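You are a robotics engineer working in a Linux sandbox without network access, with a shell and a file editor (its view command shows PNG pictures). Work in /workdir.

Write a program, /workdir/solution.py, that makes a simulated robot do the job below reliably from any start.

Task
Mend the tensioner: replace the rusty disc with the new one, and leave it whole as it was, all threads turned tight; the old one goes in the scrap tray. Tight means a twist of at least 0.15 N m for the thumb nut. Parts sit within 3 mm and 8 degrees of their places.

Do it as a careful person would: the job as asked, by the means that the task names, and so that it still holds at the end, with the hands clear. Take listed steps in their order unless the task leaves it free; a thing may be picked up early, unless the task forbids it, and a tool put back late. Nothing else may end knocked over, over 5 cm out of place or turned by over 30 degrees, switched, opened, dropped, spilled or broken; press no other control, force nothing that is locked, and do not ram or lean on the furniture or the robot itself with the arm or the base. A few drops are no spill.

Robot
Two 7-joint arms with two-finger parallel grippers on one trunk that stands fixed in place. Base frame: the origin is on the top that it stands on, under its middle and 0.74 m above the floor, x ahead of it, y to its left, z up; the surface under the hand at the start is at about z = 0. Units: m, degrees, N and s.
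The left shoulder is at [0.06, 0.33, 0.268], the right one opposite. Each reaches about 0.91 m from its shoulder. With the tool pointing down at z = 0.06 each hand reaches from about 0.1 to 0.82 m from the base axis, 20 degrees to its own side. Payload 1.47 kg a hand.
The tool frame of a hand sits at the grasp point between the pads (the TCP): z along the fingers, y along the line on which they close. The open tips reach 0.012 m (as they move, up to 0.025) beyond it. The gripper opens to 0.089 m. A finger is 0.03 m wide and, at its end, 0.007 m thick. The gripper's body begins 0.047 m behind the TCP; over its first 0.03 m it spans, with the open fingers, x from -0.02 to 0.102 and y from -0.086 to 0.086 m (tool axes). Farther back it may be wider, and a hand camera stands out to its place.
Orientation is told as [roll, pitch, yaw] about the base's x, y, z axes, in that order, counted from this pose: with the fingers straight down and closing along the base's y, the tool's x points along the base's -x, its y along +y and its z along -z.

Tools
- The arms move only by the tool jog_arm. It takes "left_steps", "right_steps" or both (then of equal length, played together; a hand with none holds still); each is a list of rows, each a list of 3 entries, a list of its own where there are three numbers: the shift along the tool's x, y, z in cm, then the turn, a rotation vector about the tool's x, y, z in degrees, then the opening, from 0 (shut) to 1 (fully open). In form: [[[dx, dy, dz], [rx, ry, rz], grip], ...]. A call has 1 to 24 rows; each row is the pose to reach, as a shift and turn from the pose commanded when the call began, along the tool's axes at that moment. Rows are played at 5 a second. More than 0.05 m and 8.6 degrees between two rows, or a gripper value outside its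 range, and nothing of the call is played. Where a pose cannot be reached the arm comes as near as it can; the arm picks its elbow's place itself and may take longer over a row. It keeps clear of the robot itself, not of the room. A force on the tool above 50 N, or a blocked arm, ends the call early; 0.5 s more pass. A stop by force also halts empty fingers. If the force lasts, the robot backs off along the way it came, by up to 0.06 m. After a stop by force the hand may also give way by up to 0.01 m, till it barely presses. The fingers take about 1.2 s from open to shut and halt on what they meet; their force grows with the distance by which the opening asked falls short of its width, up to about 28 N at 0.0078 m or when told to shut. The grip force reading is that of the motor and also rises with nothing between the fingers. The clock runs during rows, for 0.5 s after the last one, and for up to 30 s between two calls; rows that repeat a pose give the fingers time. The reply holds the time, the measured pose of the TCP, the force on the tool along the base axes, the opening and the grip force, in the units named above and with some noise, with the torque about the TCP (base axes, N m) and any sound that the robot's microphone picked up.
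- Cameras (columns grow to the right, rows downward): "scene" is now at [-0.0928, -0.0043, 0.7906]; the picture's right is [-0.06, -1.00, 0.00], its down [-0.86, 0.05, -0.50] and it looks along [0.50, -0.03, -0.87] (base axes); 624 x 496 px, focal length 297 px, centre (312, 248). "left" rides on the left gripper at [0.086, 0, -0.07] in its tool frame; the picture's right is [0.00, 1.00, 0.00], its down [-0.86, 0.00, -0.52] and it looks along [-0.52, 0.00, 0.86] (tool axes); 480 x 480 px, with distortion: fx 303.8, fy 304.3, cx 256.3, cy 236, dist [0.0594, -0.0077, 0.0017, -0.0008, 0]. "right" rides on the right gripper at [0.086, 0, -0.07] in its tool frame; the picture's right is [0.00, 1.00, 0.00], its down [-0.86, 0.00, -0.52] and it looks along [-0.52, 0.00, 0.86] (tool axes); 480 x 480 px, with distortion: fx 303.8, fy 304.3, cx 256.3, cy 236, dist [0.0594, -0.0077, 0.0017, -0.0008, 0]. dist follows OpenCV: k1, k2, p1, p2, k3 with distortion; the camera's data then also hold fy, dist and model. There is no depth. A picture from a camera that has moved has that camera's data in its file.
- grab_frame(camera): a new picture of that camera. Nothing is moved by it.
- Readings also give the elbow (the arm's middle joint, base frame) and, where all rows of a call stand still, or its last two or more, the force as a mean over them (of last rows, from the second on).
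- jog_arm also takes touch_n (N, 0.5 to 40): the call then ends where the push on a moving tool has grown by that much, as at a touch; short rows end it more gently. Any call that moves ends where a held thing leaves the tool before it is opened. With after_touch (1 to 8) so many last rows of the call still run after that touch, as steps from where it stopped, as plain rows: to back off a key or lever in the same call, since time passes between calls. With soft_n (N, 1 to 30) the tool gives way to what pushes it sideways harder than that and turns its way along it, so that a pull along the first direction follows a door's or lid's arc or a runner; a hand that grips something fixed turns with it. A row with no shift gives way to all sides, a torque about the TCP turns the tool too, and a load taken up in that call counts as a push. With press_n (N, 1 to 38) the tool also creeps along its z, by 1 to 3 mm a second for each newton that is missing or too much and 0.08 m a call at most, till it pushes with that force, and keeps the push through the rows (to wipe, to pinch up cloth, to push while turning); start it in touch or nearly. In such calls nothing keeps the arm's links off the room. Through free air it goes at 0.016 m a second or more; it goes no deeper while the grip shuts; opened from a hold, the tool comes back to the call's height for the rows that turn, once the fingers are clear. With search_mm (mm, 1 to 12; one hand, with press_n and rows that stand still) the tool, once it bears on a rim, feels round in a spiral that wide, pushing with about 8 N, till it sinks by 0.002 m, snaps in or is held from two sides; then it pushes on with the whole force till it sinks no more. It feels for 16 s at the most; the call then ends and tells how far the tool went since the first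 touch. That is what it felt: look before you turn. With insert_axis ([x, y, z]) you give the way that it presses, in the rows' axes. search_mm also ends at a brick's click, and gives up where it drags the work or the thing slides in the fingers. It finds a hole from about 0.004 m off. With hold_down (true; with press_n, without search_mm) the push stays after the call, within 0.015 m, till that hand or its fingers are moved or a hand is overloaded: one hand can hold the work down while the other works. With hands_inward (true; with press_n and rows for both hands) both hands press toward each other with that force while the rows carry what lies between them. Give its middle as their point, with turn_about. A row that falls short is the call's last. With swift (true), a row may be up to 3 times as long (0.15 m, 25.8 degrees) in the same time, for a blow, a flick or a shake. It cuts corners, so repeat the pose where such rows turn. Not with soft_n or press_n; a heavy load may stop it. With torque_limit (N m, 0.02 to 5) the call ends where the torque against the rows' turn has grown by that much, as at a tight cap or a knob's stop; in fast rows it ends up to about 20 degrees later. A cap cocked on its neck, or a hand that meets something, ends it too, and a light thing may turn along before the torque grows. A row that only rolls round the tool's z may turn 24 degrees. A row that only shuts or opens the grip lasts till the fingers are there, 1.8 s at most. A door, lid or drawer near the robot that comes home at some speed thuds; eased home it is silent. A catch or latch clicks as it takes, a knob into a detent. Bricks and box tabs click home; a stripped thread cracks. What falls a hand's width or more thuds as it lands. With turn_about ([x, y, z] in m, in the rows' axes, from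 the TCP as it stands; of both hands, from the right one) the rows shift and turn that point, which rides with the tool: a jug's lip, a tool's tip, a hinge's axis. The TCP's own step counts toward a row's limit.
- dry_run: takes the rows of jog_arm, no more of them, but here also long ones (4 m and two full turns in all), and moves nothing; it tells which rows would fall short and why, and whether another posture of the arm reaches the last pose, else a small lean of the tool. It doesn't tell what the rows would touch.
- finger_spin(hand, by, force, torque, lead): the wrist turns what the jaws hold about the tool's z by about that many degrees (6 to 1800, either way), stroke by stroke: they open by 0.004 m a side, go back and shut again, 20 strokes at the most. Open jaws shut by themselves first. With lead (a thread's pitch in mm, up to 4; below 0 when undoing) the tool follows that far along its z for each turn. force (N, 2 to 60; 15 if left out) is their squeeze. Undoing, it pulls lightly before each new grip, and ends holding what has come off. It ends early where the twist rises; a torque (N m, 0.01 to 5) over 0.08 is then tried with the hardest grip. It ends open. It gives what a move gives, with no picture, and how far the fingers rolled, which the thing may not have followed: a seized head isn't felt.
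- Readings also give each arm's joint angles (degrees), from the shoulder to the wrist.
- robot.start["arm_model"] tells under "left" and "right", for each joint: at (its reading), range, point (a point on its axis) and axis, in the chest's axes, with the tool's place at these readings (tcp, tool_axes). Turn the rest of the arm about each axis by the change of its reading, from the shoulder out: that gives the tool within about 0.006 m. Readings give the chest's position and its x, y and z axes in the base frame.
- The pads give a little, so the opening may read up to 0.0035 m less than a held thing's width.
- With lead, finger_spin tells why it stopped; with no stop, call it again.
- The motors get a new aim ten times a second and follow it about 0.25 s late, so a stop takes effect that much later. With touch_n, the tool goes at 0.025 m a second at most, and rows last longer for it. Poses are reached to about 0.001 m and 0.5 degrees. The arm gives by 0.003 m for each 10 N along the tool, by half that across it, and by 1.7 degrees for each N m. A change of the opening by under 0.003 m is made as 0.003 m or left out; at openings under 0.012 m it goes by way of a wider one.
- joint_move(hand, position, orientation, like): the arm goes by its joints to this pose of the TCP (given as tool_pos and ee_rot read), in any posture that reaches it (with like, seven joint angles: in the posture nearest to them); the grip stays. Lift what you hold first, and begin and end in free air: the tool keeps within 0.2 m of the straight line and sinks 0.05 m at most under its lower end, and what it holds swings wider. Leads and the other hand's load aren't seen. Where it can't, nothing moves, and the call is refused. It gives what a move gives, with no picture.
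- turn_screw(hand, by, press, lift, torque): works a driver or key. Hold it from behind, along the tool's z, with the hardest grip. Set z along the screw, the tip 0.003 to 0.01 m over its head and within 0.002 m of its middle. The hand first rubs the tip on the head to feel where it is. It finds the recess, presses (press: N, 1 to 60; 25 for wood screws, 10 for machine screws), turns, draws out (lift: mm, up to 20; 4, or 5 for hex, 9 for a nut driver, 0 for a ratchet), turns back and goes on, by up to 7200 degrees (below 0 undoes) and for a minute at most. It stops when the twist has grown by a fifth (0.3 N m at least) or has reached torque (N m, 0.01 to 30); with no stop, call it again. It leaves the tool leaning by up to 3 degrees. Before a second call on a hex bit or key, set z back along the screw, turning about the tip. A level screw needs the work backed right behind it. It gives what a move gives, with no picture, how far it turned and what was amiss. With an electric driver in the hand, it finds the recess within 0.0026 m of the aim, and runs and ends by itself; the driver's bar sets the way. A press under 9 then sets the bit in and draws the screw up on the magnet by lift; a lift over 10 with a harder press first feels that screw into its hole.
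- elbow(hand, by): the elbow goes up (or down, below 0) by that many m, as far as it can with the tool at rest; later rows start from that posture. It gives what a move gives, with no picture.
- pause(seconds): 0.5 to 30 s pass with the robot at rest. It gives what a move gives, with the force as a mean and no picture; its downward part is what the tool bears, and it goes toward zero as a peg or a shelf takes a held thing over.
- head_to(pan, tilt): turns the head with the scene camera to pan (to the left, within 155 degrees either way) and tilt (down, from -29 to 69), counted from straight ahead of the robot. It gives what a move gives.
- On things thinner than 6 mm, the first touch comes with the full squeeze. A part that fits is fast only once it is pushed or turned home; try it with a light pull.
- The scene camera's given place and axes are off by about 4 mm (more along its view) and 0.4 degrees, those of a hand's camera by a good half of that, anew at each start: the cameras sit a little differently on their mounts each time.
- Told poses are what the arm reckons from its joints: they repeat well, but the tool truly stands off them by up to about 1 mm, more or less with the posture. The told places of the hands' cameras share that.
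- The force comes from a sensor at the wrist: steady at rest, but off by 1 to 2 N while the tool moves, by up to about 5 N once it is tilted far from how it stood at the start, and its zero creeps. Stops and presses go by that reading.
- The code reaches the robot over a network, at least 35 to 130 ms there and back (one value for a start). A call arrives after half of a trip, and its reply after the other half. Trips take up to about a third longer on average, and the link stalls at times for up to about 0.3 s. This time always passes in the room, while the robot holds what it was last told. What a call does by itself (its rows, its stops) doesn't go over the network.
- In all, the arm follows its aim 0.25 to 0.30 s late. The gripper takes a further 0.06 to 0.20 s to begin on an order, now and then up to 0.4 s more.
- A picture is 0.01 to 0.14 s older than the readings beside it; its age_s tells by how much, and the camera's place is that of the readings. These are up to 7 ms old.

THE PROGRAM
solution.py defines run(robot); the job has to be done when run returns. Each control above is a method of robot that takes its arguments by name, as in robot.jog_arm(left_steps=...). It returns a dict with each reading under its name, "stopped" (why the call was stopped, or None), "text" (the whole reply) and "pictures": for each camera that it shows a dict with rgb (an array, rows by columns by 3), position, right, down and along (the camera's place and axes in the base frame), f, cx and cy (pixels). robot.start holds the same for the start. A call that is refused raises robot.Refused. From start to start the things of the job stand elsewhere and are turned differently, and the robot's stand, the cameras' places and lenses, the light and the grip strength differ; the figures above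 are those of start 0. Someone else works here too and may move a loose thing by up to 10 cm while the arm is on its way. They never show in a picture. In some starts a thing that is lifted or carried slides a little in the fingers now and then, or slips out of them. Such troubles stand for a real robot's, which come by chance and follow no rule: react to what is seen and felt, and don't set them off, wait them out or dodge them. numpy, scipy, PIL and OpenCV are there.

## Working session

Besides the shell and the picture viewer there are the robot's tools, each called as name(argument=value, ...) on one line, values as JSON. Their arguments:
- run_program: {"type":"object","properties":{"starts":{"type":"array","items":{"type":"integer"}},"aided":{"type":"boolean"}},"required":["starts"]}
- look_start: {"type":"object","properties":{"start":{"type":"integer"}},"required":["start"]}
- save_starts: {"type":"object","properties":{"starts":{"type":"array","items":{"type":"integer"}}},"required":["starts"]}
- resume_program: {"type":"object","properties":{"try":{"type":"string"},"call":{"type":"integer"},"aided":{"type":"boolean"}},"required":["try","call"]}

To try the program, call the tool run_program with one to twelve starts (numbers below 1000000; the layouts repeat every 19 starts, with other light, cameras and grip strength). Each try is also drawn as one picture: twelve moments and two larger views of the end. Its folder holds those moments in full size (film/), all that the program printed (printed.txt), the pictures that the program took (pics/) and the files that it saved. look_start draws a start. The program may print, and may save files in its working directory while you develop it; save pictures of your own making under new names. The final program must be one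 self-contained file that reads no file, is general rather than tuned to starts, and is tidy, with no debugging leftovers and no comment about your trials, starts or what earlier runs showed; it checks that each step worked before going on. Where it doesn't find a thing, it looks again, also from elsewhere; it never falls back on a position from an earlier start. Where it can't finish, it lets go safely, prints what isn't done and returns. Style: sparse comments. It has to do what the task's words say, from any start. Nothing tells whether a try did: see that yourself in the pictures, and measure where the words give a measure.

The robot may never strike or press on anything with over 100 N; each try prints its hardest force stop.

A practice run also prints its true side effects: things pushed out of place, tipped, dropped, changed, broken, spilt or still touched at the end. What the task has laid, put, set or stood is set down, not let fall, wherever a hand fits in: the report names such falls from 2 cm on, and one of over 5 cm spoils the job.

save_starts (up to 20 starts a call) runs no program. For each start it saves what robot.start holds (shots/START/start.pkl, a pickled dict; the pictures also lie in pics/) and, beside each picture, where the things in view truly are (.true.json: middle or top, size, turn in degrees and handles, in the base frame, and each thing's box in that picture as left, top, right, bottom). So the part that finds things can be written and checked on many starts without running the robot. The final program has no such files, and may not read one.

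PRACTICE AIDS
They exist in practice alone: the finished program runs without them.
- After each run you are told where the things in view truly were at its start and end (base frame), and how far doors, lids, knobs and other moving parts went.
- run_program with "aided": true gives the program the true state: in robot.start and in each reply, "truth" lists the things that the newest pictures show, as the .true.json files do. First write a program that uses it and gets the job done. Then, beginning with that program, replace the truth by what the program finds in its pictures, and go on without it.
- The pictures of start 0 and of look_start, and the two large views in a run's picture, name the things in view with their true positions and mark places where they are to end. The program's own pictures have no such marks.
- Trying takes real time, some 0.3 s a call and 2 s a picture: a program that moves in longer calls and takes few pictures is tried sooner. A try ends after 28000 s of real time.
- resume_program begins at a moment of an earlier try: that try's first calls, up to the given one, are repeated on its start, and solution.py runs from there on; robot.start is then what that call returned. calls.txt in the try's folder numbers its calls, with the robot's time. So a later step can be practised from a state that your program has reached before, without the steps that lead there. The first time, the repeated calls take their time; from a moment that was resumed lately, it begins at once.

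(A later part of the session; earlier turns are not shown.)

```bash
cd /workdir && wc -l src/*.py && cat src/f_job.py
```

```text
  164 src/a_vision.py
  265 src/b_models.py
  187 src/c_arm.py
  124 src/d_table.py
   55 src/e_holds.py
  664 src/f_job.py
 1459 total
WORK_YAW = 20.0
HOVER = 0.135
TIGHT = 0.24
LOOKOUTS = [(0.34, 0.02, 0), (0.23, 0.05, 0), (0.30, -0.14, 0), (0.26, -0.12, 170), (0.26, 0.14, 180), (0.30, 0.20, 0)]


class Job:
    def __init__(self, robot):
        self.robot = robot
        self.arm = Arm(robot, 'left')
        self.table = Table()
        self.mount, self.white = np.zeros(6), None
        self.overview, self.dial = None, None
        self.held, self.grasp = None, np.zeros(3)  # the held part's foot in the tool frame
        self.last_seen, self.failed, self.lost = {}, [], []
        self.scrapped = self.tight = self.askew = self.upright = False

    @property
    def post(self):
        return self.table.block.xy

    # Looking

    def look(self):
        pic = self.robot.grab_frame(camera='left')['pictures']['left']
        if self.white is None:
            pixels = pic['rgb'][:260].reshape(-1, 3) + 4.0
            self.white = np.median(pixels / pixels.mean(1, keepdims=True), 0)
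        return Shot(pic, self.mount, self.white, float(self.arm.read('finger_gap')))

    def stand_high(self, lookout):
        """Go up to a lookout, and set the elbow upright again if it has drifted."""
        arm = self.arm
        self.travel(at(lookout, 0.30), max(lookout[2], arm.bearing(lookout) + 15))
        if abs(arm.read('joint angles')[2]) > 25:
            arm.swing(arm.joints_for(arm.pos, arm.yaw))

    def look_from(self, lookout):
        self.stand_high(lookout)
        return self.look()

    def survey(self):
        """Find the block, the holder and the tray from above, and chart the table."""
        table = self.table
        shots = [self.look_from(lookout) for lookout in LOOKOUTS]
        top = CUP if table.stack[-1] is SPRING else table.stack[-1]
        for slab in (table.block, table.holder, table.tray):
            found = []
            for shot in shots:
                for score, place, yaw in slab.candidates(shot, table.MIDDLE, 0.28, 3 if slab is table.block else 1):
                    if slab is table.block:
                        place, match = top.locate(shot, at(place, top.seat), 0.012)
                        score = min(score, match + 0.25)
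                    found.append((score, place[:2], yaw))
            score, place, yaw = max(found, key=lambda f: f[0])
            if score < 0.55 and slab.xy is None:
                raise Trouble(f'the {slab.name} is not to be seen')
            if score >= 0.55 and (slab.xy is None or np.linalg.norm(place - slab.xy) > 4 * MM):
                slab.place(place, yaw)
        table.chart(shots)
        self.overview = self.overview or shots
        return shots

    def calibrate(self):
        """Measure the camera's mount and the post's place from views of the nut all round."""
        low, shots, marks = self.arm.bearing(self.post), [], []
        top = NUT.seat + NUT.height
        for z, yaw in ((0.19, WORK_YAW), (0.19, low + 240), (0.125, low + 290), (0.125, low + 180), (0.125, WORK_YAW)):
            if shots:
                self.arm.turn_to(yaw)
            self.travel(at(self.post, z), yaw)
            shot = self.look()
            foot, match = NUT.locate(shot, at(self.post, NUT.seat), 0.014)
            if match < 0.3:
                raise Trouble('the nut is not where it was seen')
            hole = fit(lambda x: [(shot, *arcs([(x[2], 0, 0, 180)], at(x, top), UP, shot.eye))],
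                       [*foot[:2], 3.25], [MM, MM, 0.15])
            shots.append(shot)
            marks.append(shot.project(at(hole, top)))

        def misfit(x):
            for shot in shots:
                shot.mount(x[:6])
            off = [(shot.project(at(x[6:], top)) - mark) / 0.3 for shot, mark in zip(shots, marks)]
            return np.concatenate(off + [x[:3] / 0.003, x[3:6] / 0.005])

        result = least_squares(misfit, np.r_[np.zeros(6), self.post], x_scale=MM)
        if np.abs(result.fun[:-6]).max() > 4:
            raise Trouble('the views of the nut disagree')
        self.mount, self.table.block.xy = result.x[:6], result.x[6:]
        for shot in self.overview:
            shot.mount(self.mount)

    def over_post(self, yaw=WORK_YAW):
        """Bring the hand over the post, wherever the block now stands, and look at it."""
        for _ in range(4):
            self.travel(at(self.post, HOVER), self.arm.within_turn(yaw, self.post))
            shot = self.look()
            xy, match = find_post(shot, self.post, 0.008)
            shift = np.linalg.norm(xy - self.post)
            if match < 0.62:
                self.survey()
            elif shift > 2 * MM:
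                self.table.block.xy = xy
            else:
                self.table.block.xy = xy if shift > MM else (self.post + xy) / 2
                return shot
        raise Trouble('the post is not to be seen')

    def on_post(self, part):
        """The height of a part's foot on the post, or None if it is not there, and the picture."""
        for yaw in (WORK_YAW, WORK_YAW + 70):
            shot = self.over_post(yaw)
            feet = np.array([at(self.post + (dx, dy), z) for z in np.arange(part.seat - 2 * MM, POST_TOP + MM, 0.4 * MM)
                             for dx in (-0.4 * MM, 0, 0.4 * MM) for dy in (-0.6 * MM, 0, 0.6 * MM)])
            if part is SPRING:
                return (part.seat if spring_in_cup(shot, at(self.post, CUP.seat)) else None), shot
            scores = part.score(shot, feet)
            if scores.max() > 0.42:
                return feet[np.argmax(scores), 2], shot
        return None, shot

    def check_post(self, part):
        """Enter a part in the stack if it is seen on the post."""
        z, shot = self.on_post(part)
        if z is not None:
            self.table.stack.append(part)
            self.askew = z > part.seat + 4 * MM
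            if part is CUP and spring_in_cup(shot, at(self.post, z)):
                self.table.stack.append(SPRING)
                self.table.loose.pop(SPRING, None)

    def examine(self, part, xy):
        """Look at a place from four sides; returns whether the part lies there."""
        shots, table = [], self.table
        for yaw in self.arm.bearing(xy) + np.array([35, 125, 215, 305]):
            stand = xy[:2] + 0.02 * attitude(yaw)[:2, 0]
            for z in np.maximum((0.06, 0.12, 0.2), self.headroom(stand, yaw)):
                if self.can_stand(at(stand, z), yaw):
                    self.travel(at(stand, z), yaw, floor=0.03)
                    shots.append(self.look())
                    break
        for other in () if len(shots) < 2 else (part, SPRING) if part is CUP else (part,):
            match, middle, axis = other.pose(shots, xy, table.floor)
            if match < (0.52 if other is SPRING else 0.44) or table.taken(other, middle, axis):
                break
            table.loose[other] = (middle, axis)
        return part in table.loose

    def seek(self, part):
        """Find out where and how a part lies, first near where it was last seen."""
        table = self.table
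        near = table.loose.pop(part)[0] if part in table.loose else self.last_seen.get(part, self.post)
        self.arm.fingers(OPEN)
        if not self.examine(part, near):
            places = table.suspects(part, near, list(zip(self.overview, self.survey())))
            places = [table.holder.xy] * (part is NEW) + places
            if not any(self.examine(part, xy) for xy in places):
                self.last_seen[part] = near
                self.lost.append(part)
                raise Trouble(f'the {part.name} is not to be found')
        self.last_seen[part] = table.loose[part][0]

    def refind(self, part, shot, half):
        """Check on a part that stands upright."""
        middle = self.table.loose.pop(part)[0]
        foot, match = part.locate(shot, middle - UP * part.height / 2, half)
        self.last_seen[part] = middle
        if match > 0.5:
            self.table.loose[part] = (foot + UP * part.height / 2, UP)
        return match > 0.5

    def in_hand(self, shot):
        """Where the held part's foot seems to be in the tool frame, taken at its known depth."""
        pos, rot = self.arm.measured()
        foot, match = self.held.locate(shot, pos + rot @ self.grasp, 6 * MM, -rot[:, 2], self.held.held)
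        return rot.T @ (foot - pos), match

    # Moving

    def headroom(self, xy, yaw, lean=0.0):
        """The lowest safe height of the TCP over a place."""
        if self.table.wall is None:
            return 0.25
        points = hand_points(float(self.arm.read('finger_gap')))
        if self.held:
            points = np.vstack([points, self.grasp,
                                arcs([(self.held.radius / MM, 0, 0, 180)], self.grasp, -UP, np.ones(3))[0]])
        return 0.008 - self.table.room(at(xy, 0) + points @ attitude(yaw, lean).T, 0.012, [self.held])

    def travel(self, pos, yaw, lean=0.0, floor=0.11):
        """Go to pos, keeping the fingertips above floor on the way and the hand over what stands there."""
        arm = self.arm
        start, end = np.r_[arm.pos, arm.yaw, arm.lean], np.r_[pos, yaw, lean]
        if np.linalg.norm(pos[:2] - arm.pos[:2]) < 4 * MM and np.abs(end - start)[3:].max() < 3:
            if np.linalg.norm(pos - arm.pos) > 0.3 * MM:
                arm.move(pos, yaw, lean)
            return
        states = np.linspace(start, end, len(arm.line(pos, yaw, lean, step=0.015 if self.held else 0.03)) + 1)
        # A part is carried no higher than it has to be.
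        need = np.maximum(0 * states[:, 2] + states[:, 2].min() if self.held else states[:, 2], floor + 0.025)
        need[[0, -1]] = np.maximum(need[[0, -1]], states[[0, -1], 2])
        need = np.maximum(need, [self.headroom(s[:2], *s[3:]) for s in states])
        need = np.maximum(need, np.maximum(np.r_[need[1:], 0], np.r_[0, need[:-1]]) - 0.006)
        states[:, 2] = np.minimum(np.maximum.accumulate(need), np.maximum.accumulate(need[::-1])[::-1])
        path, last = [], arm.pos
        for state in [*states, end]:
            n = max(int(np.ceil(np.linalg.norm(state[:3] - last) / (0.02 if self.held else 0.04))), 1)
            path += [(last + (state[:3] - last) * (i + 1) / n, attitude(*state[3:])) for i in range(n)]
            last = state[:3]
        arm.follow(path)

    def lean_over(self, pos, yaw, lean):
        """Stand at a lean just over pos, coming upright from above."""
        self.travel(at(pos, max(self.headroom(pos, yaw), pos[2] + 0.04)), yaw, floor=0.04)
        self.travel(pos + 0.04 * UP, yaw, lean, floor=0.04)

    def straighten(self):
        arm = self.arm
        self.travel(at(arm.pos, max(self.headroom(arm.pos, arm.yaw), arm.pos[2], 0.07)), arm.yaw, floor=0.04)

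    def best_yaw(self, part, pos, gap):
        """The hand's turn, nearest the usual one, that leaves it room at pos, and by what margin."""
        low = self.arm.bearing(pos)
        yaws = sorted((y for y in WORK_YAW + np.arange(-90, 340, 10) if low + 20 < y < low + 335),
                      key=lambda y: abs(y - WORK_YAW) + 1000 * self.tried(part, y, 0))
        for margin in (0.012, 0.007, 0.003):
            rooms = self.table.room(np.array([pos + hand_points(gap) @ attitude(y).T for y in yaws]), margin, [part])
            for yaw in np.array(yaws)[rooms > -MM][:12]:
                if self.arm.reaches(pos, yaw, 0):
                    return yaw, margin
        return yaws[np.argmax(rooms)], 0.0

    def tried(self, part, yaw, lean):
        return sum(p is part and abs(y - yaw) < 35 and abs(a - lean) < 15 for p, y, a in self.failed)

    def misses(self, part):
        return sum(p is part for p, _, _ in self.failed)

    def can_stand(self, pos, yaw, lean=0.0):
        """Whether the arm takes this pose with the elbow up, and wrist and forearm clear of what stands there."""
        arm, wrist = self.arm, pos - 0.25 * attitude(yaw, lean)[:, 2]
        forearm = wrist + np.outer(np.arange(0, 0.21, 0.03), at(unit(arm.shoulder - wrist[:2]), 0.6))
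        return (self.table.room(forearm, 0.06) > 0.105 and arm.joints_for(pos, yaw, lean) is not None
                and arm.reaches(pos, yaw, lean))

    # Taking and leaving parts

    def close_on(self, part, target, width):
        """Lower the open fingers round a part till the TCP is at target, and grip."""
        arm, target = self.arm, target - UP * 0.5 * MM * min(self.misses(part), 2)
        self.failed.append((part, arm.yaw, arm.lean))
        if arm.feel(target + 2.4 * MM * UP, step=4 * MM) or arm.feel(target, step=MM):
            if arm.pos[2] > target[2] + 2 * MM:
                raise Trouble(f'the fingers met something beside the {part.name}')
            arm.move(at(target, arm.pos[2] + 0.7 * MM))
        arm.grip(width)
        self.failed.pop()

    def take(self, part, foot, tips):
        """Grip an upright part from above, with the fingertips at a height."""
        self.close_on(part, at(foot, tips + reach(2 * part.radius)), 2 * part.radius)
        pos, rot = self.arm.measured()
        self.held, self.grasp, self.upright = part, rot.T @ (foot - pos) * (1, 0, 1), True

    def lift(self, middle):
        """Raise the part just taken at middle, first out from under the discs on the post."""
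        arm, away = self.arm, at(middle[:2] - self.post, 0)
        overlap = LOWER.radius + self.held.radius + 3 * MM - np.linalg.norm(away)
        if overlap > 0:
            arm.move(arm.pos + 2 * MM * UP)
            arm.move(arm.pos + overlap * unit(away), step=4 * MM)
        arm.move(arm.pos + 0.02 * UP, step=0.008)

    def release(self):
        arm = self.arm
        arm.fingers(float(arm.read('finger_gap')) + 0.012)
        self.held = None

    def unscrew(self, foot):
        arm = self.arm
        start = arm.bearing(self.post) + 40
        arm.turn_to(start)
        self.take(NUT, foot, foot[2] + NUT.tips)
        risen = foot[2] - NUT.seat
        for _ in range(18):
            if arm.roll(-270, -0.75 * PITCH):
                raise Trouble('the nut would not turn')
            risen += 0.75 * PITCH
            here = at(self.post, arm.pos[2])
            if risen > 4.5 * MM:
                if not arm.feel(here + 4 * MM * UP, force=4, step=2 * MM):
                    arm.move(at(self.post, HOVER))
                    arm.turn_to(WORK_YAW)
                    return
                arm.move(here)
            arm.fingers(2 * NUT.radius + 0.008)
            arm.turn_to(start)
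            arm.grip(2 * NUT.radius)
        raise Trouble('the nut does not come off')

    def take_off(self, part):
        arm, stack = self.arm, self.table.stack
        arm.fingers(2 * part.radius + 0.014)
        z, shot = self.on_post(part)
        self.last_seen[part] = self.post
        if z is not None:
            foot = at(self.post, z if z > part.seat + 2.5 * MM else part.seat)
            if part is RING and self.dial is None:
< truncated lines 318-338 >
...t_down(self, spot):
        arm, part = self.arm, self.held
        self.lower(spot - arm.rot @ self.grasp)
        self.release()
        self.last_seen[part] = spot
        arm.move(at(arm.pos, spot[2] + 0.06))
        if self.upright:
            self.table.loose[part] = (spot + UP * part.height / 2, UP)
        return self.upright and self.refind(part, self.look(), 0.012)

    def park(self):
        part, table, taken = self.held, self.table, []
        hand = hand_points(2 * part.radius + 0.014) @ attitude(WORK_YAW).T + UP * (MM + reach(2 * part.radius))
        for spot in table.spots(0.046, self.arm.shoulder):
            if table.room(spot + hand, 0.012) > -MM and all(np.linalg.norm(spot - other) > 0.04 for other in taken):
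                self.travel(at(spot, 0.05) - attitude(WORK_YAW) @ self.grasp, WORK_YAW, floor=0.035)
                if bare_table(self.look(), grid(spot, 0.016, 0.004, 0)).mean() > 0.6:
                    return self.set_down(spot)
                taken.append(spot)
        raise Trouble('there is no bare place on the table')

    def find_tray(self):
        tray = self.table.tray
        for _ in range(4):
            self.travel(at(tray.xy, HOVER), WORK_YAW, floor=0.035)
            shot = self.look()
            match, xy, yaw = tray.candidates(shot, tray.xy, 0.02)[0]
            if match > 0.6 and np.linalg.norm(xy - tray.xy) < 0.01:
                tray.place(xy, yaw)
                return shot
            self.survey()
        raise Trouble('the tray is not to be seen')

    def scrap(self):
        self.find_tray()
        spot = at(self.table.tray.xy, 4 * MM)
        pos = spot + UP * self.grasp[2]
        self.travel(pos + 0.025 * UP, self.best_yaw(OLD, pos, 0.044)[0], floor=0.035)
        self.scrapped = self.set_down(spot)

    def turning_place(self, part, hold):
        """A bare place and a turn of the hand at which it can set a part down leaning."""
        points = hand_points(hold.width + 0.012)
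        for margin in (0.025, 0.01):
            for spot in self.table.spots(0.07, self.arm.shoulder)[::2]:
                for turn in (90, 270, 60, 120, 240, 300, 30, 330, 150, 210):
                    yaw = self.arm.bearing(spot) + turn
                    rot = attitude(yaw, hold.end_lean)
                    pos = at(spot - rot @ hold.local, hold.low)
                    if (self.table.room(pos + points @ rot.T, margin) > -MM and not self.tried(part, yaw, hold.end_lean)
                            and spot[0] > 0.2 and self.can_stand(pos, yaw, hold.end_lean)):
                        return spot, pos, yaw
        raise Trouble(f'there is no room to turn the {part.name}')

    def rehandle(self, part):
        """Take a part as it lies and set it down in a free place, upright or nearer so."""
        arm, table = self.arm, self.table
        options = sorted(holds(table, part, arm), key=lambda h: h.cost + 0.8 * self.tried(part, h.yaw, h.lean))
        hold = next((h for h in options[:150] if self.can_stand(h.pos, h.yaw, h.lean)), None)
        if hold is None:
            self.lost.append(part)
            raise Trouble(f'the {part.name} lies where the hand cannot take it')
        arm.fingers(hold.width + 0.012)
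        self.lean_over(hold.pos, hold.yaw, hold.lean)
        self.close_on(part, hold.pos, hold.width)
        self.held, self.grasp, self.upright = part, hold.local + UP * part.radius, False
        axis = arm.rot.T @ table.lying(part)[1]
        self.lift(table.loose.pop(part)[0])
        self.straighten()
        spot, pos, yaw = self.turning_place(part, hold)
        self.failed.append((part, yaw, hold.end_lean))
        self.lean_over(pos, yaw, hold.end_lean)
        self.lower(pos)
        self.failed.pop()
        self.release()
        self.last_seen[part] = spot
        if part is NUT:
            table.nut_axis = arm.rot @ axis
        arm.move(arm.pos + 0.04 * UP)
        self.straighten()

    def approach(self, part):
        """Stand over a part if it is upright with room round it; returns its foot, the tips' height and a picture."""
        table, gap = self.table, 2 * part.radius + 0.014
        while part in table.loose and table.lying(part)[1][2] > 0.995:
            foot = table.loose[part][0] - UP * part.height / 2
            tips = max(foot[2] + part.tips, table.floor(foot) + 0.3 * MM)
            yaw, margin = self.best_yaw(part, at(foot, tips + reach(gap)), gap)
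            if not margin:
                break
            self.arm.fingers(gap)
            self.travel(at(foot, max(foot[2] + part.height, 0.026) + 0.032), yaw)
            shot = self.look()
            if self.refind(part, shot, 0.015) and np.linalg.norm((table.loose[part][0] - foot)[:2]) < 3 * MM:
                return at(table.loose[part][0], foot[2]), tips, shot
        return None

    def pick_up(self, part):
        """Returns the hand's turn at which to fit the part, or None if it had to be stood up first."""
        arm, table = self.arm, self.table
        ready = self.approach(part)
        if not ready:
            self.seek(part)
            ready = self.approach(part)
        if not ready:
            if part not in table.loose:
                self.seek(part)
            self.rehandle(part)
            return None
        foot, tips, shot = ready
        yaw = arm.yaw + dial_turn(shot, foot, self.dial) if part is RING and self.dial is not None else WORK_YAW
        arm.move(at(foot, arm.pos[2]))
        self.take(part, foot, tips)
        del table.loose[part]
        seen, match = self.in_hand(self.look())
        if match < 0.35:
            raise Trouble(f'the {part.name} sits badly in the fingers')
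        self.grasp = seen
        self.lift(foot)
        return yaw

    def foot(self):
        pos, rot = self.arm.measured()
        return pos + rot @ self.grasp

    def put_on(self, part, yaw):
        arm = self.arm
        self.travel(at(self.post, HOVER), WORK_YAW, floor=0.035)
        seen, _ = self.in_hand(self.over_post())
        # A part that has slid down the fingers seems shifted along the tool's x.
        slide = seen[0] - self.grasp[0]
        self.grasp = seen if slide < 0.8 * MM else self.grasp + slide * UP
        arm.turn_to(arm.bearing(self.post) + 310 if part is NUT else arm.within_turn(yaw, self.post))
        arm.move(at(self.post, POST_TOP + 3 * MM), point=self.grasp, step=0.01)
        if not self.slide_on(part) or part is NUT and not self.start_thread():
            arm.move(at(arm.pos, HOVER), step=0.01)
            raise Trouble(f'the {part.name} does not go on the post')
        self.release()
        if part is NUT:
            self.table.stack.append(NUT)
            return self.run_down()
        arm.move(at(arm.pos, HOVER))
        self.last_seen[part] = self.post
        self.check_post(part)

    def slide_on(self, part):
        """Lower the held part over the post's tip and on till it bears; returns whether the post is in it."""
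        arm, entered = self.arm, POST_TOP - 4 * MM
        end, enough = (entered - 4 * MM, entered + 2 * MM) if part is NUT else (part.seat - 2 * MM, part.seat + 6 * MM)
        for force in (2.0, 3.0):
            way = arm.line(at(self.post, min(entered, self.foot()[2])), step=1.6 * MM, point=self.grasp)
            way += [(way[-1][0] - UP * d, arm.rot) for d in np.linspace(0, min(entered, self.foot()[2]) - end, 13)[1:]]
            arm.play(way, touch_n=force)
            if self.foot()[2] < enough:
                return True
        arm.press(6, search_mm=3)
        return self.foot()[2] < POST_TOP - 1.5 * MM

    def start_thread(self):
        """Turn the nut on the post till a light pull no longer lifts it."""
        arm = self.arm
        start, self.table.nut_axis = arm.yaw, UP
        for attempt in range(3):
            if attempt:
                arm.feel(arm.pos - 6 * MM * UP, step=1.5 * MM)
                arm.fingers(2 * NUT.radius + 0.008)
                arm.turn_to(start)
                arm.grip(2 * NUT.radius)
            if self.foot()[2] < NUT.seat + 3.3 * MM:  # upside down, it slides past the thread
                self.table.nut_axis = -UP
                break
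            arm.follow(arm.line(at(self.post, self.foot()[2] - 1.2 * PITCH), start - 270, point=self.grasp))
            here = arm.pos
            if arm.feel(here + 3 * MM * UP, force=3, step=1.5 * MM):
                arm.move(here)
                return True
        return False

    def run_down(self):
        """Screw the nut home, stroke by stroke; the open fingers are round it."""
        arm = self.arm
        start, z, wanted = arm.bearing(self.post) + 310, arm.pos[2] + 1.5 * MM, TIGHT
        for _ in range(14):
            arm.turn_to(start)
            arm.move(at(self.post, z), start, 0)
            idle = arm.read('torque')[2]
            arm.grip(2 * NUT.radius)
            if arm.roll(270, 0.75 * PITCH, rate=12, torque_limit=0.09) or arm.read('torque')[2] - idle > 0.07:
                self.tight = self.twist(idle) > wanted
                wanted = max(wanted - 0.025, TIGHT - 0.05)
            z = max(z - (start - arm.yaw) / 360 * PITCH, NUT.seat + NUT.tips + reach(2 * NUT.radius) + 2.5 * MM)
            arm.fingers(2 * NUT.radius + 0.008)
            if self.tight:
                break
        if wanted == TIGHT:  # it spins freely
            self.askew, self.table.nut_axis = True, -UP
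        arm.fingers(0.04)
        arm.move(at(arm.pos, HOVER))
        arm.turn_to(WORK_YAW)

    def twist(self, idle):
        """Turn the nut on by small steps till it is tight; returns the greatest twist felt."""
        arm, peak = self.arm, 0.0
        for i in range(12):
            if arm.yaw < arm.bearing(arm.pos) + 16:
                break
            arm.roll(4)
            torque = arm.read('torque')[2] - idle
            peak = max(peak, torque)
            if peak > TIGHT or torque < peak - 0.06 or (i > 2 and peak < 0.06):
                break
        return peak

    def check_nut(self):
        """Returns whether the nut is home and tight; if not, sees to it that it will be."""
        z, _ = self.on_post(NUT)
        if z is None:
            self.table.stack.pop()
            self.last_seen[NUT] = self.post
        elif z > NUT.seat + 3 * MM:
            self.askew = True
        elif not self.tight:
            self.arm.fingers(2 * NUT.radius + 0.012)
            self.arm.feel(at(self.post, z + NUT.tips + reach(2 * NUT.radius) + MM))
            self.run_down()
        else:
            return True
        return False

    def check_scrap(self):
        """Returns whether the rusty disc lies in the tray."""
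        shot = self.find_tray()
        self.table.loose[OLD] = (at(self.table.tray.xy, 4 * MM + OLD.height / 2), UP)
        self.scrapped = self.refind(OLD, shot, 0.025)
        return self.scrapped

    # The job

    def prepare(self):
        Arm(self.robot, 'right').swing([0, -22, 0, 76, 0, 104, -140])
        self.arm.swing(self.arm.joints_for(at(LOOKOUTS[0], 0.30), 0))
        self.survey()
        self.calibrate()
        self.table.loose[NEW] = (at(self.table.holder.xy, 0.016 + NEW.height / 2), UP)

    def step(self):
        """Do the next thing that is due; returns True when all is done."""
        fitted = self.table.stack[1:]
        if not self.mount.any():
            self.prepare()
        elif abs(self.arm.read('joint angles')[2]) > 40:
            self.stand_high(LOOKOUTS[0])
        elif self.askew or fitted != MENDED[:len(fitted)]:
            part = CUP if fitted[-1] is SPRING else fitted[-1]
            self.take_off(part)
            self.scrap() if part is OLD else self.park()
        elif not self.scrapped and self.lost.count(OLD) < 2 and self.misses(OLD) < 6:
            if self.pick_up(OLD) is not None:
                self.scrap()
        elif len(fitted) < len(MENDED):
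            yaw = self.pick_up(MENDED[len(fitted)])
            if yaw is not None:
                self.put_on(MENDED[len(fitted)], yaw)
        else:
            return self.check_nut() and (not self.scrapped or self.check_scrap())
        return False

    def regroup(self):
        """Leave what is held where it is safe, and bring the empty hand up."""
        arm, part, table = self.arm, self.held, self.table
        foot = self.foot()
        by_post = part is not None and np.linalg.norm(foot[:2] - self.post) < 0.02
        if part:
            self.last_seen[part] = foot
        if part is CUP:
            self.last_seen[SPRING] = foot
        if part and arm.width and not (by_post and foot[2] < POST_TOP - MM):
            if foot[2] > table.floor(foot) + 0.02:
                self.straighten()
                return self.park()
            arm.feel(arm.pos - 0.03 * UP, step=2 * MM)
        arm.fingers(max(float(arm.read('finger_gap')), 2 * part.radius if part else 0) + 0.012)
        self.held = None
        try:
            arm.move(at(arm.pos, max(arm.pos[2] + 0.02, HOVER)))
        except Trouble:  # hemmed in by the other arm
            arm.move(arm.pos + at(0.06 * unit(arm.shoulder - arm.pos[:2]), 0))
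        self.straighten()
        if by_post and part not in table.stack:
            self.check_post(part)
        if part and part not in table.stack and part not in table.loose:
            self.seek(part)

    def work(self):
        troubles, muddled = [], False
        for _ in range(40):
            try:
                if muddled:
                    self.regroup()
                muddled = False
                if self.step():
                    break
            except (Trouble, self.robot.Refused) as trouble:
                troubles, muddled = troubles + [str(trouble)], True
                if len(troubles) > 12 or any(self.lost.count(part) > 2 for part in MENDED):
                    break
        return troubles

    def withdraw(self):
        try:
            if self.held or self.arm.width:
                self.regroup()
            if self.overview:
                self.stand_high(LOOKOUTS[0])
        except (Trouble, self.robot.Refused):
            if self.held:
                self.arm.feel(self.arm.pos - 0.3 * UP, step=4 * MM)
            self.release()
            self.arm.play(self.arm.line(self.arm.pos + 0.1 * UP))

    def undone(self):
        fitted = self.table.stack[1:]
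        wrong = [] if self.scrapped else ['the rusty disc is not in the scrap tray']
        wrong += [f'the {part.name} is not fitted' for part in MENDED if part not in fitted]
        wrong += ['the rusty disc is still on the post'] * (OLD in fitted)
        wrong += [f'the {part.name} is not down in its place' for part in fitted[-1:] if self.askew]
        return wrong + ([] if self.tight else ['the thumb nut has not been tightened'])


def run(robot):
    job = Job(robot)
    troubles = job.work()
    job.withdraw()
    if job.undone():
        print('Not done:', '; '.join(job.undone()) + '.', *[f'Last trouble: {why}.' for why in troubles[-1:]])
```

```bash
cd /workdir && cat src/d_table.py src/e_holds.py
```

```text
class Table:
    """What stands where, as far as it has been seen."""

    CELL, MIDDLE, HALF = 2 * MM, (0.33, 0.03), 0.36

    def __init__(self):
        self.block = Slab('tensioner block', 100, 80, 25, green)
        self.holder = Slab('disc holder', 70, 70, 8, blue)
        self.tray = Slab('scrap tray', 100, 80, 18, red)
        self.stack = [LOWER, OLD, CUP, SPRING, RING, NUT]
        self.loose = {}  # part: (middle, axis)
        self.nut_axis = UP
        self.cells = grid(self.MIDDLE, self.HALF, self.CELL, 0)
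        self.shape = (int(round(np.sqrt(len(self.cells)))),) * 2
        self.free = self.clear = self.wall = None

    def lying(self, part):
        """A loose part's middle and axis. The nut threads one way up only, but both its ends look alike."""
        middle, axis = self.loose[part]
        return middle, -axis if part is NUT and axis @ self.nut_axis < 0 else axis

    def lookup(self, image, points):
        return sample(image, (np.asarray(points)[..., :2] - self.cells[0, :2]) / self.CELL)

    def distance(self, mask):
        return cv2.distanceTransform(mask.reshape(self.shape).astype(np.uint8), cv2.DIST_L2, 5) * self.CELL

    def chart(self, shots):
        """Map the bare table and, the first time, the things that are no part of the job."""
        seen = np.any([shot.sees(self.cells) for shot in shots], 0)
        bare = np.any([shot.sees(self.cells) & bare_table(shot, self.cells) for shot in shots], 0)
        _, labels, stats, _ = cv2.connectedComponentsWithStats((self.distance(bare) > 0.012).astype(np.uint8))
        wide = (labels > 0) & (stats[labels, cv2.CC_STAT_AREA] > 1000)
        bare = (self.distance(~wide) < 0.013).ravel()
        self.free = self.distance(bare)
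        if self.clear is None:
            ours = np.any([slab.outside(self.cells) < 0.03 for slab in (self.block, self.holder, self.tray)], 0)
            other = seen & ~bare & ~ours
            self.clear = self.distance(~other)
            # The leaflet is the one wide thing beyond the block; it leans back.
            beyond = other & (self.cells[:, 0] > self.block.xy[0] + 0.05) & (np.abs(self.cells[:, 1] - 0.05) < 0.2)
            rows = beyond.reshape(self.shape).sum(0)
            front = self.cells[np.argmax(rows > 60), 0] if rows.max() > 60 else np.inf
            self.wall = front

    def floor(self, points):
        """Height of the flat surface that a part would rest on."""
        inside = [slab.outside(points) < 0 for slab in (self.block, self.holder, self.tray)]
        return np.select(inside, [self.block.height, self.holder.height, 4 * MM], 0.0)

    def height(self, points, margin, skip=(), unknown=0.026):
        """An upper bound on the height of whatever stands within margin of the points."""
        xy = points[..., :2]
        other = self.lookup(self.clear, points) < margin + MM
        inside = np.abs(xy - self.MIDDLE).max(-1) < self.HALF - 0.01
        levels = [unknown * (other & inside), 1.7 * (xy[..., 0] + margin - self.wall).clip(0, 0.16)]
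        levels += [slab.height * (slab.outside(xy) < margin) for slab in (self.block, self.holder)]
        edge = self.tray.outside(xy)
        levels.append(np.where(edge > -0.008 - margin, self.tray.height, 4 * MM) * (edge < margin))
        columns = [(self.block.xy, 7 * MM, POST_TOP), (self.holder.xy, 9 * MM, 0.016), (self.holder.xy, 2 * MM, 0.025)]
        columns += [(self.block.xy, part.radius, part.seat + part.height) for part in self.stack if part not in skip]
        for part, (middle, axis) in self.loose.items():
            if part not in skip:
                columns.append((middle[:2], part.radius + 3 * MM * (abs(axis[2]) < 0.9),
                                middle[2] + part.depth(axis) + 0.014 * (part is CUP)))
        levels += [top * (np.linalg.norm(xy - place, axis=-1) < radius + margin) for place, radius, top in columns]
        return np.max(levels, 0)

    def room(self, points, *how):
        return (points[..., 2] - self.height(points, *how)).min(-1)

    def taken(self, part, middle, axis):
        """Whether a part that seems to lie there is only the block's edge, another part, or the spring in its cup."""
        ends = middle + np.outer((-0.4, 0.4), axis) * part.height
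        if part is SPRING and (self.floor(ends) > ends[:, 2] + 2 * MM).any():
            return True
        for other, (place, its_axis) in self.loose.items():
            if other is CUP and part is SPRING:
                apart = max(np.linalg.norm(np.cross(its_axis, middle - place)) / 0.005,
                            np.linalg.norm(middle - place) / 0.016)
            else:
                apart = np.linalg.norm((middle - place)[:2]) / (other.radius + part.radius - 2 * MM)
            if apart < 1 and (part is SPRING or part.paint is other.paint):
                return True
        return False

    def spots(self, space, shoulder):
        """Bare places, first those near the block, far from the arms' feet and with that much space round them."""
        cells = self.cells[::7]
        free = np.min([self.lookup(self.free, cells)]
                      + [slab.outside(cells) for slab in (self.block, self.holder, self.tray)]
                      + [np.linalg.norm((cells - middle)[:, :2], axis=1) - part.radius
                         for part, (middle, _) in self.loose.items()], 0)
        own, other = (np.linalg.norm(cells[:, :2] - shoulder * (1, side), axis=1) for side in (1, -1))
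        reachable = (cells[:, 0] > 0.17) & (own > 0.22) & (other > 0.24)
        cost = (np.linalg.norm(cells[:, :2] - self.block.xy, axis=1) + 6 * (space - free).clip(0)
                + 3 * (0.29 - np.minimum(own, other)).clip(0))
        return [cells[i] for i in np.argsort(cost) if reachable[i] and free[i] > 0.024][:900:4]

    def suspects(self, part, near, pairs):
        """Places where pairs of pictures, from the start and from now, differ as the part would make them."""
        cells = self.cells + UP * (self.floor(self.cells) + 5 * MM)[:, None]
        known = [(at(self.block.xy, z), 0.021) for z in np.arange(0.05, 0.101, 0.01)] + [(at(self.holder.xy, 0.018), 0.018)]
        known += [(middle, other.radius + 8 * MM) for other, (middle, _) in self.loose.items() if other is not part]
        total, count = np.zeros(len(cells)), np.full(len(cells), 0.3)
        for before, now in pairs:
            old, new = (np.log(sample(cv2.GaussianBlur(s.rgb, (0, 0), 1.0), s.project(cells)) + 25) for s in (before, now))
            seen = before.sees(cells) & now.sees(cells)
            old = (old + np.median((new - old)[seen], 0)).reshape(*self.shape, 3).astype(np.float32)
            low, high = (f(old, np.ones((2, 2))).reshape(-1, 3) for f in (cv2.erode, cv2.dilate))
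            change = np.maximum(np.maximum(low - new, new - high).max(1) - 0.03, 0)
            rays = unit(cells - now.eye)
            for place, radius in known:
                seen &= np.linalg.norm(np.cross(rays, place - now.eye), axis=1) > radius
            total += seen * np.minimum(change, 0.25) * (0.3 + part.paint(*now.colour(cells)))
            count += seen
        image = (total / count).reshape(self.shape)
        blobs = (cv2.GaussianBlur(image, (0, 0), 3.5) - 0.7 * cv2.GaussianBlur(image, (0, 0), 9)).ravel()
        blobs /= 1 + (np.linalg.norm(cells[:, :2] - near[:2], axis=1) / 0.15) ** 2
        places = []
        while len(places) < 6 and blobs.max() > 0.001:
            places.append(cells[np.argmax(blobs), :2])
            blobs[np.linalg.norm(cells[:, :2] - places[-1], axis=1) < 0.025] = 0
        return places
Hold = namedtuple('Hold', 'cost pos yaw lean width local end_lean low')
LEANS = np.arange(-44, 67, 11)


def upset(part, tilt, end):
    """The cost of letting a part go at a tilt of end, by how it would come to rest."""
    end = abs((end + 180) % 360 - 180)
    if part in (SPRING, OLD):
        end = min(end, 180 - end)
    tipping = np.degrees(np.arctan2(2 * part.radius, part.height))
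    if end <= tipping - 10:
        return end / tipping
    return 1.5 + abs(end - 85) / 50 if end < 93 and abs(tilt) > 120 and not part.dome else np.inf


def holds(table, part, arm):
    """Ways to take a part as it lies and to set it down more upright, the best first.

    The hand takes it at one lean and leaves it at another. local is the part's middle in the tool frame,
    low the height of the TCP at which either the part or a fingertip then meets the table.
    """
    middle, axis = table.lying(part)
    azimuth = np.degrees(np.arctan2(axis[1], axis[0]))
    yaws = np.arange(0, 360, 20) if abs(axis[2]) > 0.98 else azimuth + np.array([0, 180])
    grips = [(yaw, 2 * part.radius) for yaw in yaws]
    if abs(axis[2]) < 0.3:
        grips += [(azimuth + turn, part.height) for turn in (90, 270)]
    offset, depth = (v.ravel() for v in np.meshgrid([0, -4, 4, -8, 8, -11, 11, -13, 13], [9, 6, 4, 2.5, 1.5, 0.5]))
    ground, found = max(middle[2] - part.depth(axis) - MM, 0), []
    for yaw, width in grips:
        yaw = arm.within_turn(yaw, middle)
        own = turned(-yaw) @ axis
        tilt = np.degrees(np.arctan2(own[0], own[2]))
        points = np.vstack([hand_points(width + 0.012), hand_points(width)[:20]])
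        local = np.stack([offset * MM, 0 * offset, reach(width) - depth * MM], -1)
        for lean in LEANS:
            rot = attitude(yaw, lean)
            pos = middle - local @ rot.T
            hand = pos[:, None] + points @ rot.T
            cramped = np.select([table.room(hand, *how) > 0.2 * MM for how in (
                (6 * MM, [part]), (3 * MM, [part]), (0.0, [part], ground), (-4 * MM, [part], ground))],
                [0, 0.3, 5, 10], np.inf) + np.where(hand[..., 2].min(1) > 0.2 * MM, 0, np.inf)
            bite = depth + part.height / MM / 2 * abs(axis @ rot[:, 2])
            cost = cramped + (8 - bite).clip(0) ** 2 / 30 + (np.abs(offset) - 6).clip(0) ** 2 / 60 + (lean / 110) ** 2
            for end_lean in LEANS:
                rest = upset(part, tilt, tilt + end_lean - lean) if width != part.height else np.inf
                rest = min(rest, 6.0) if end_lean == lean else rest
                end = attitude(0, end_lean)
                under = part.depth(end @ rot.T @ axis) - local @ end[2]
                low = np.maximum(under, -(points @ end[2]).min())
                total = cost + rest + (low - under) / 0.02 + (end_lean / 110) ** 2
                i = np.argmin(total)
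                if total[i] < np.inf:
                    found.append(Hold(total[i], pos[i], yaw, lean, width, local[i], end_lean, low[i]))
    return sorted(found, key=lambda hold: hold.cost)
```

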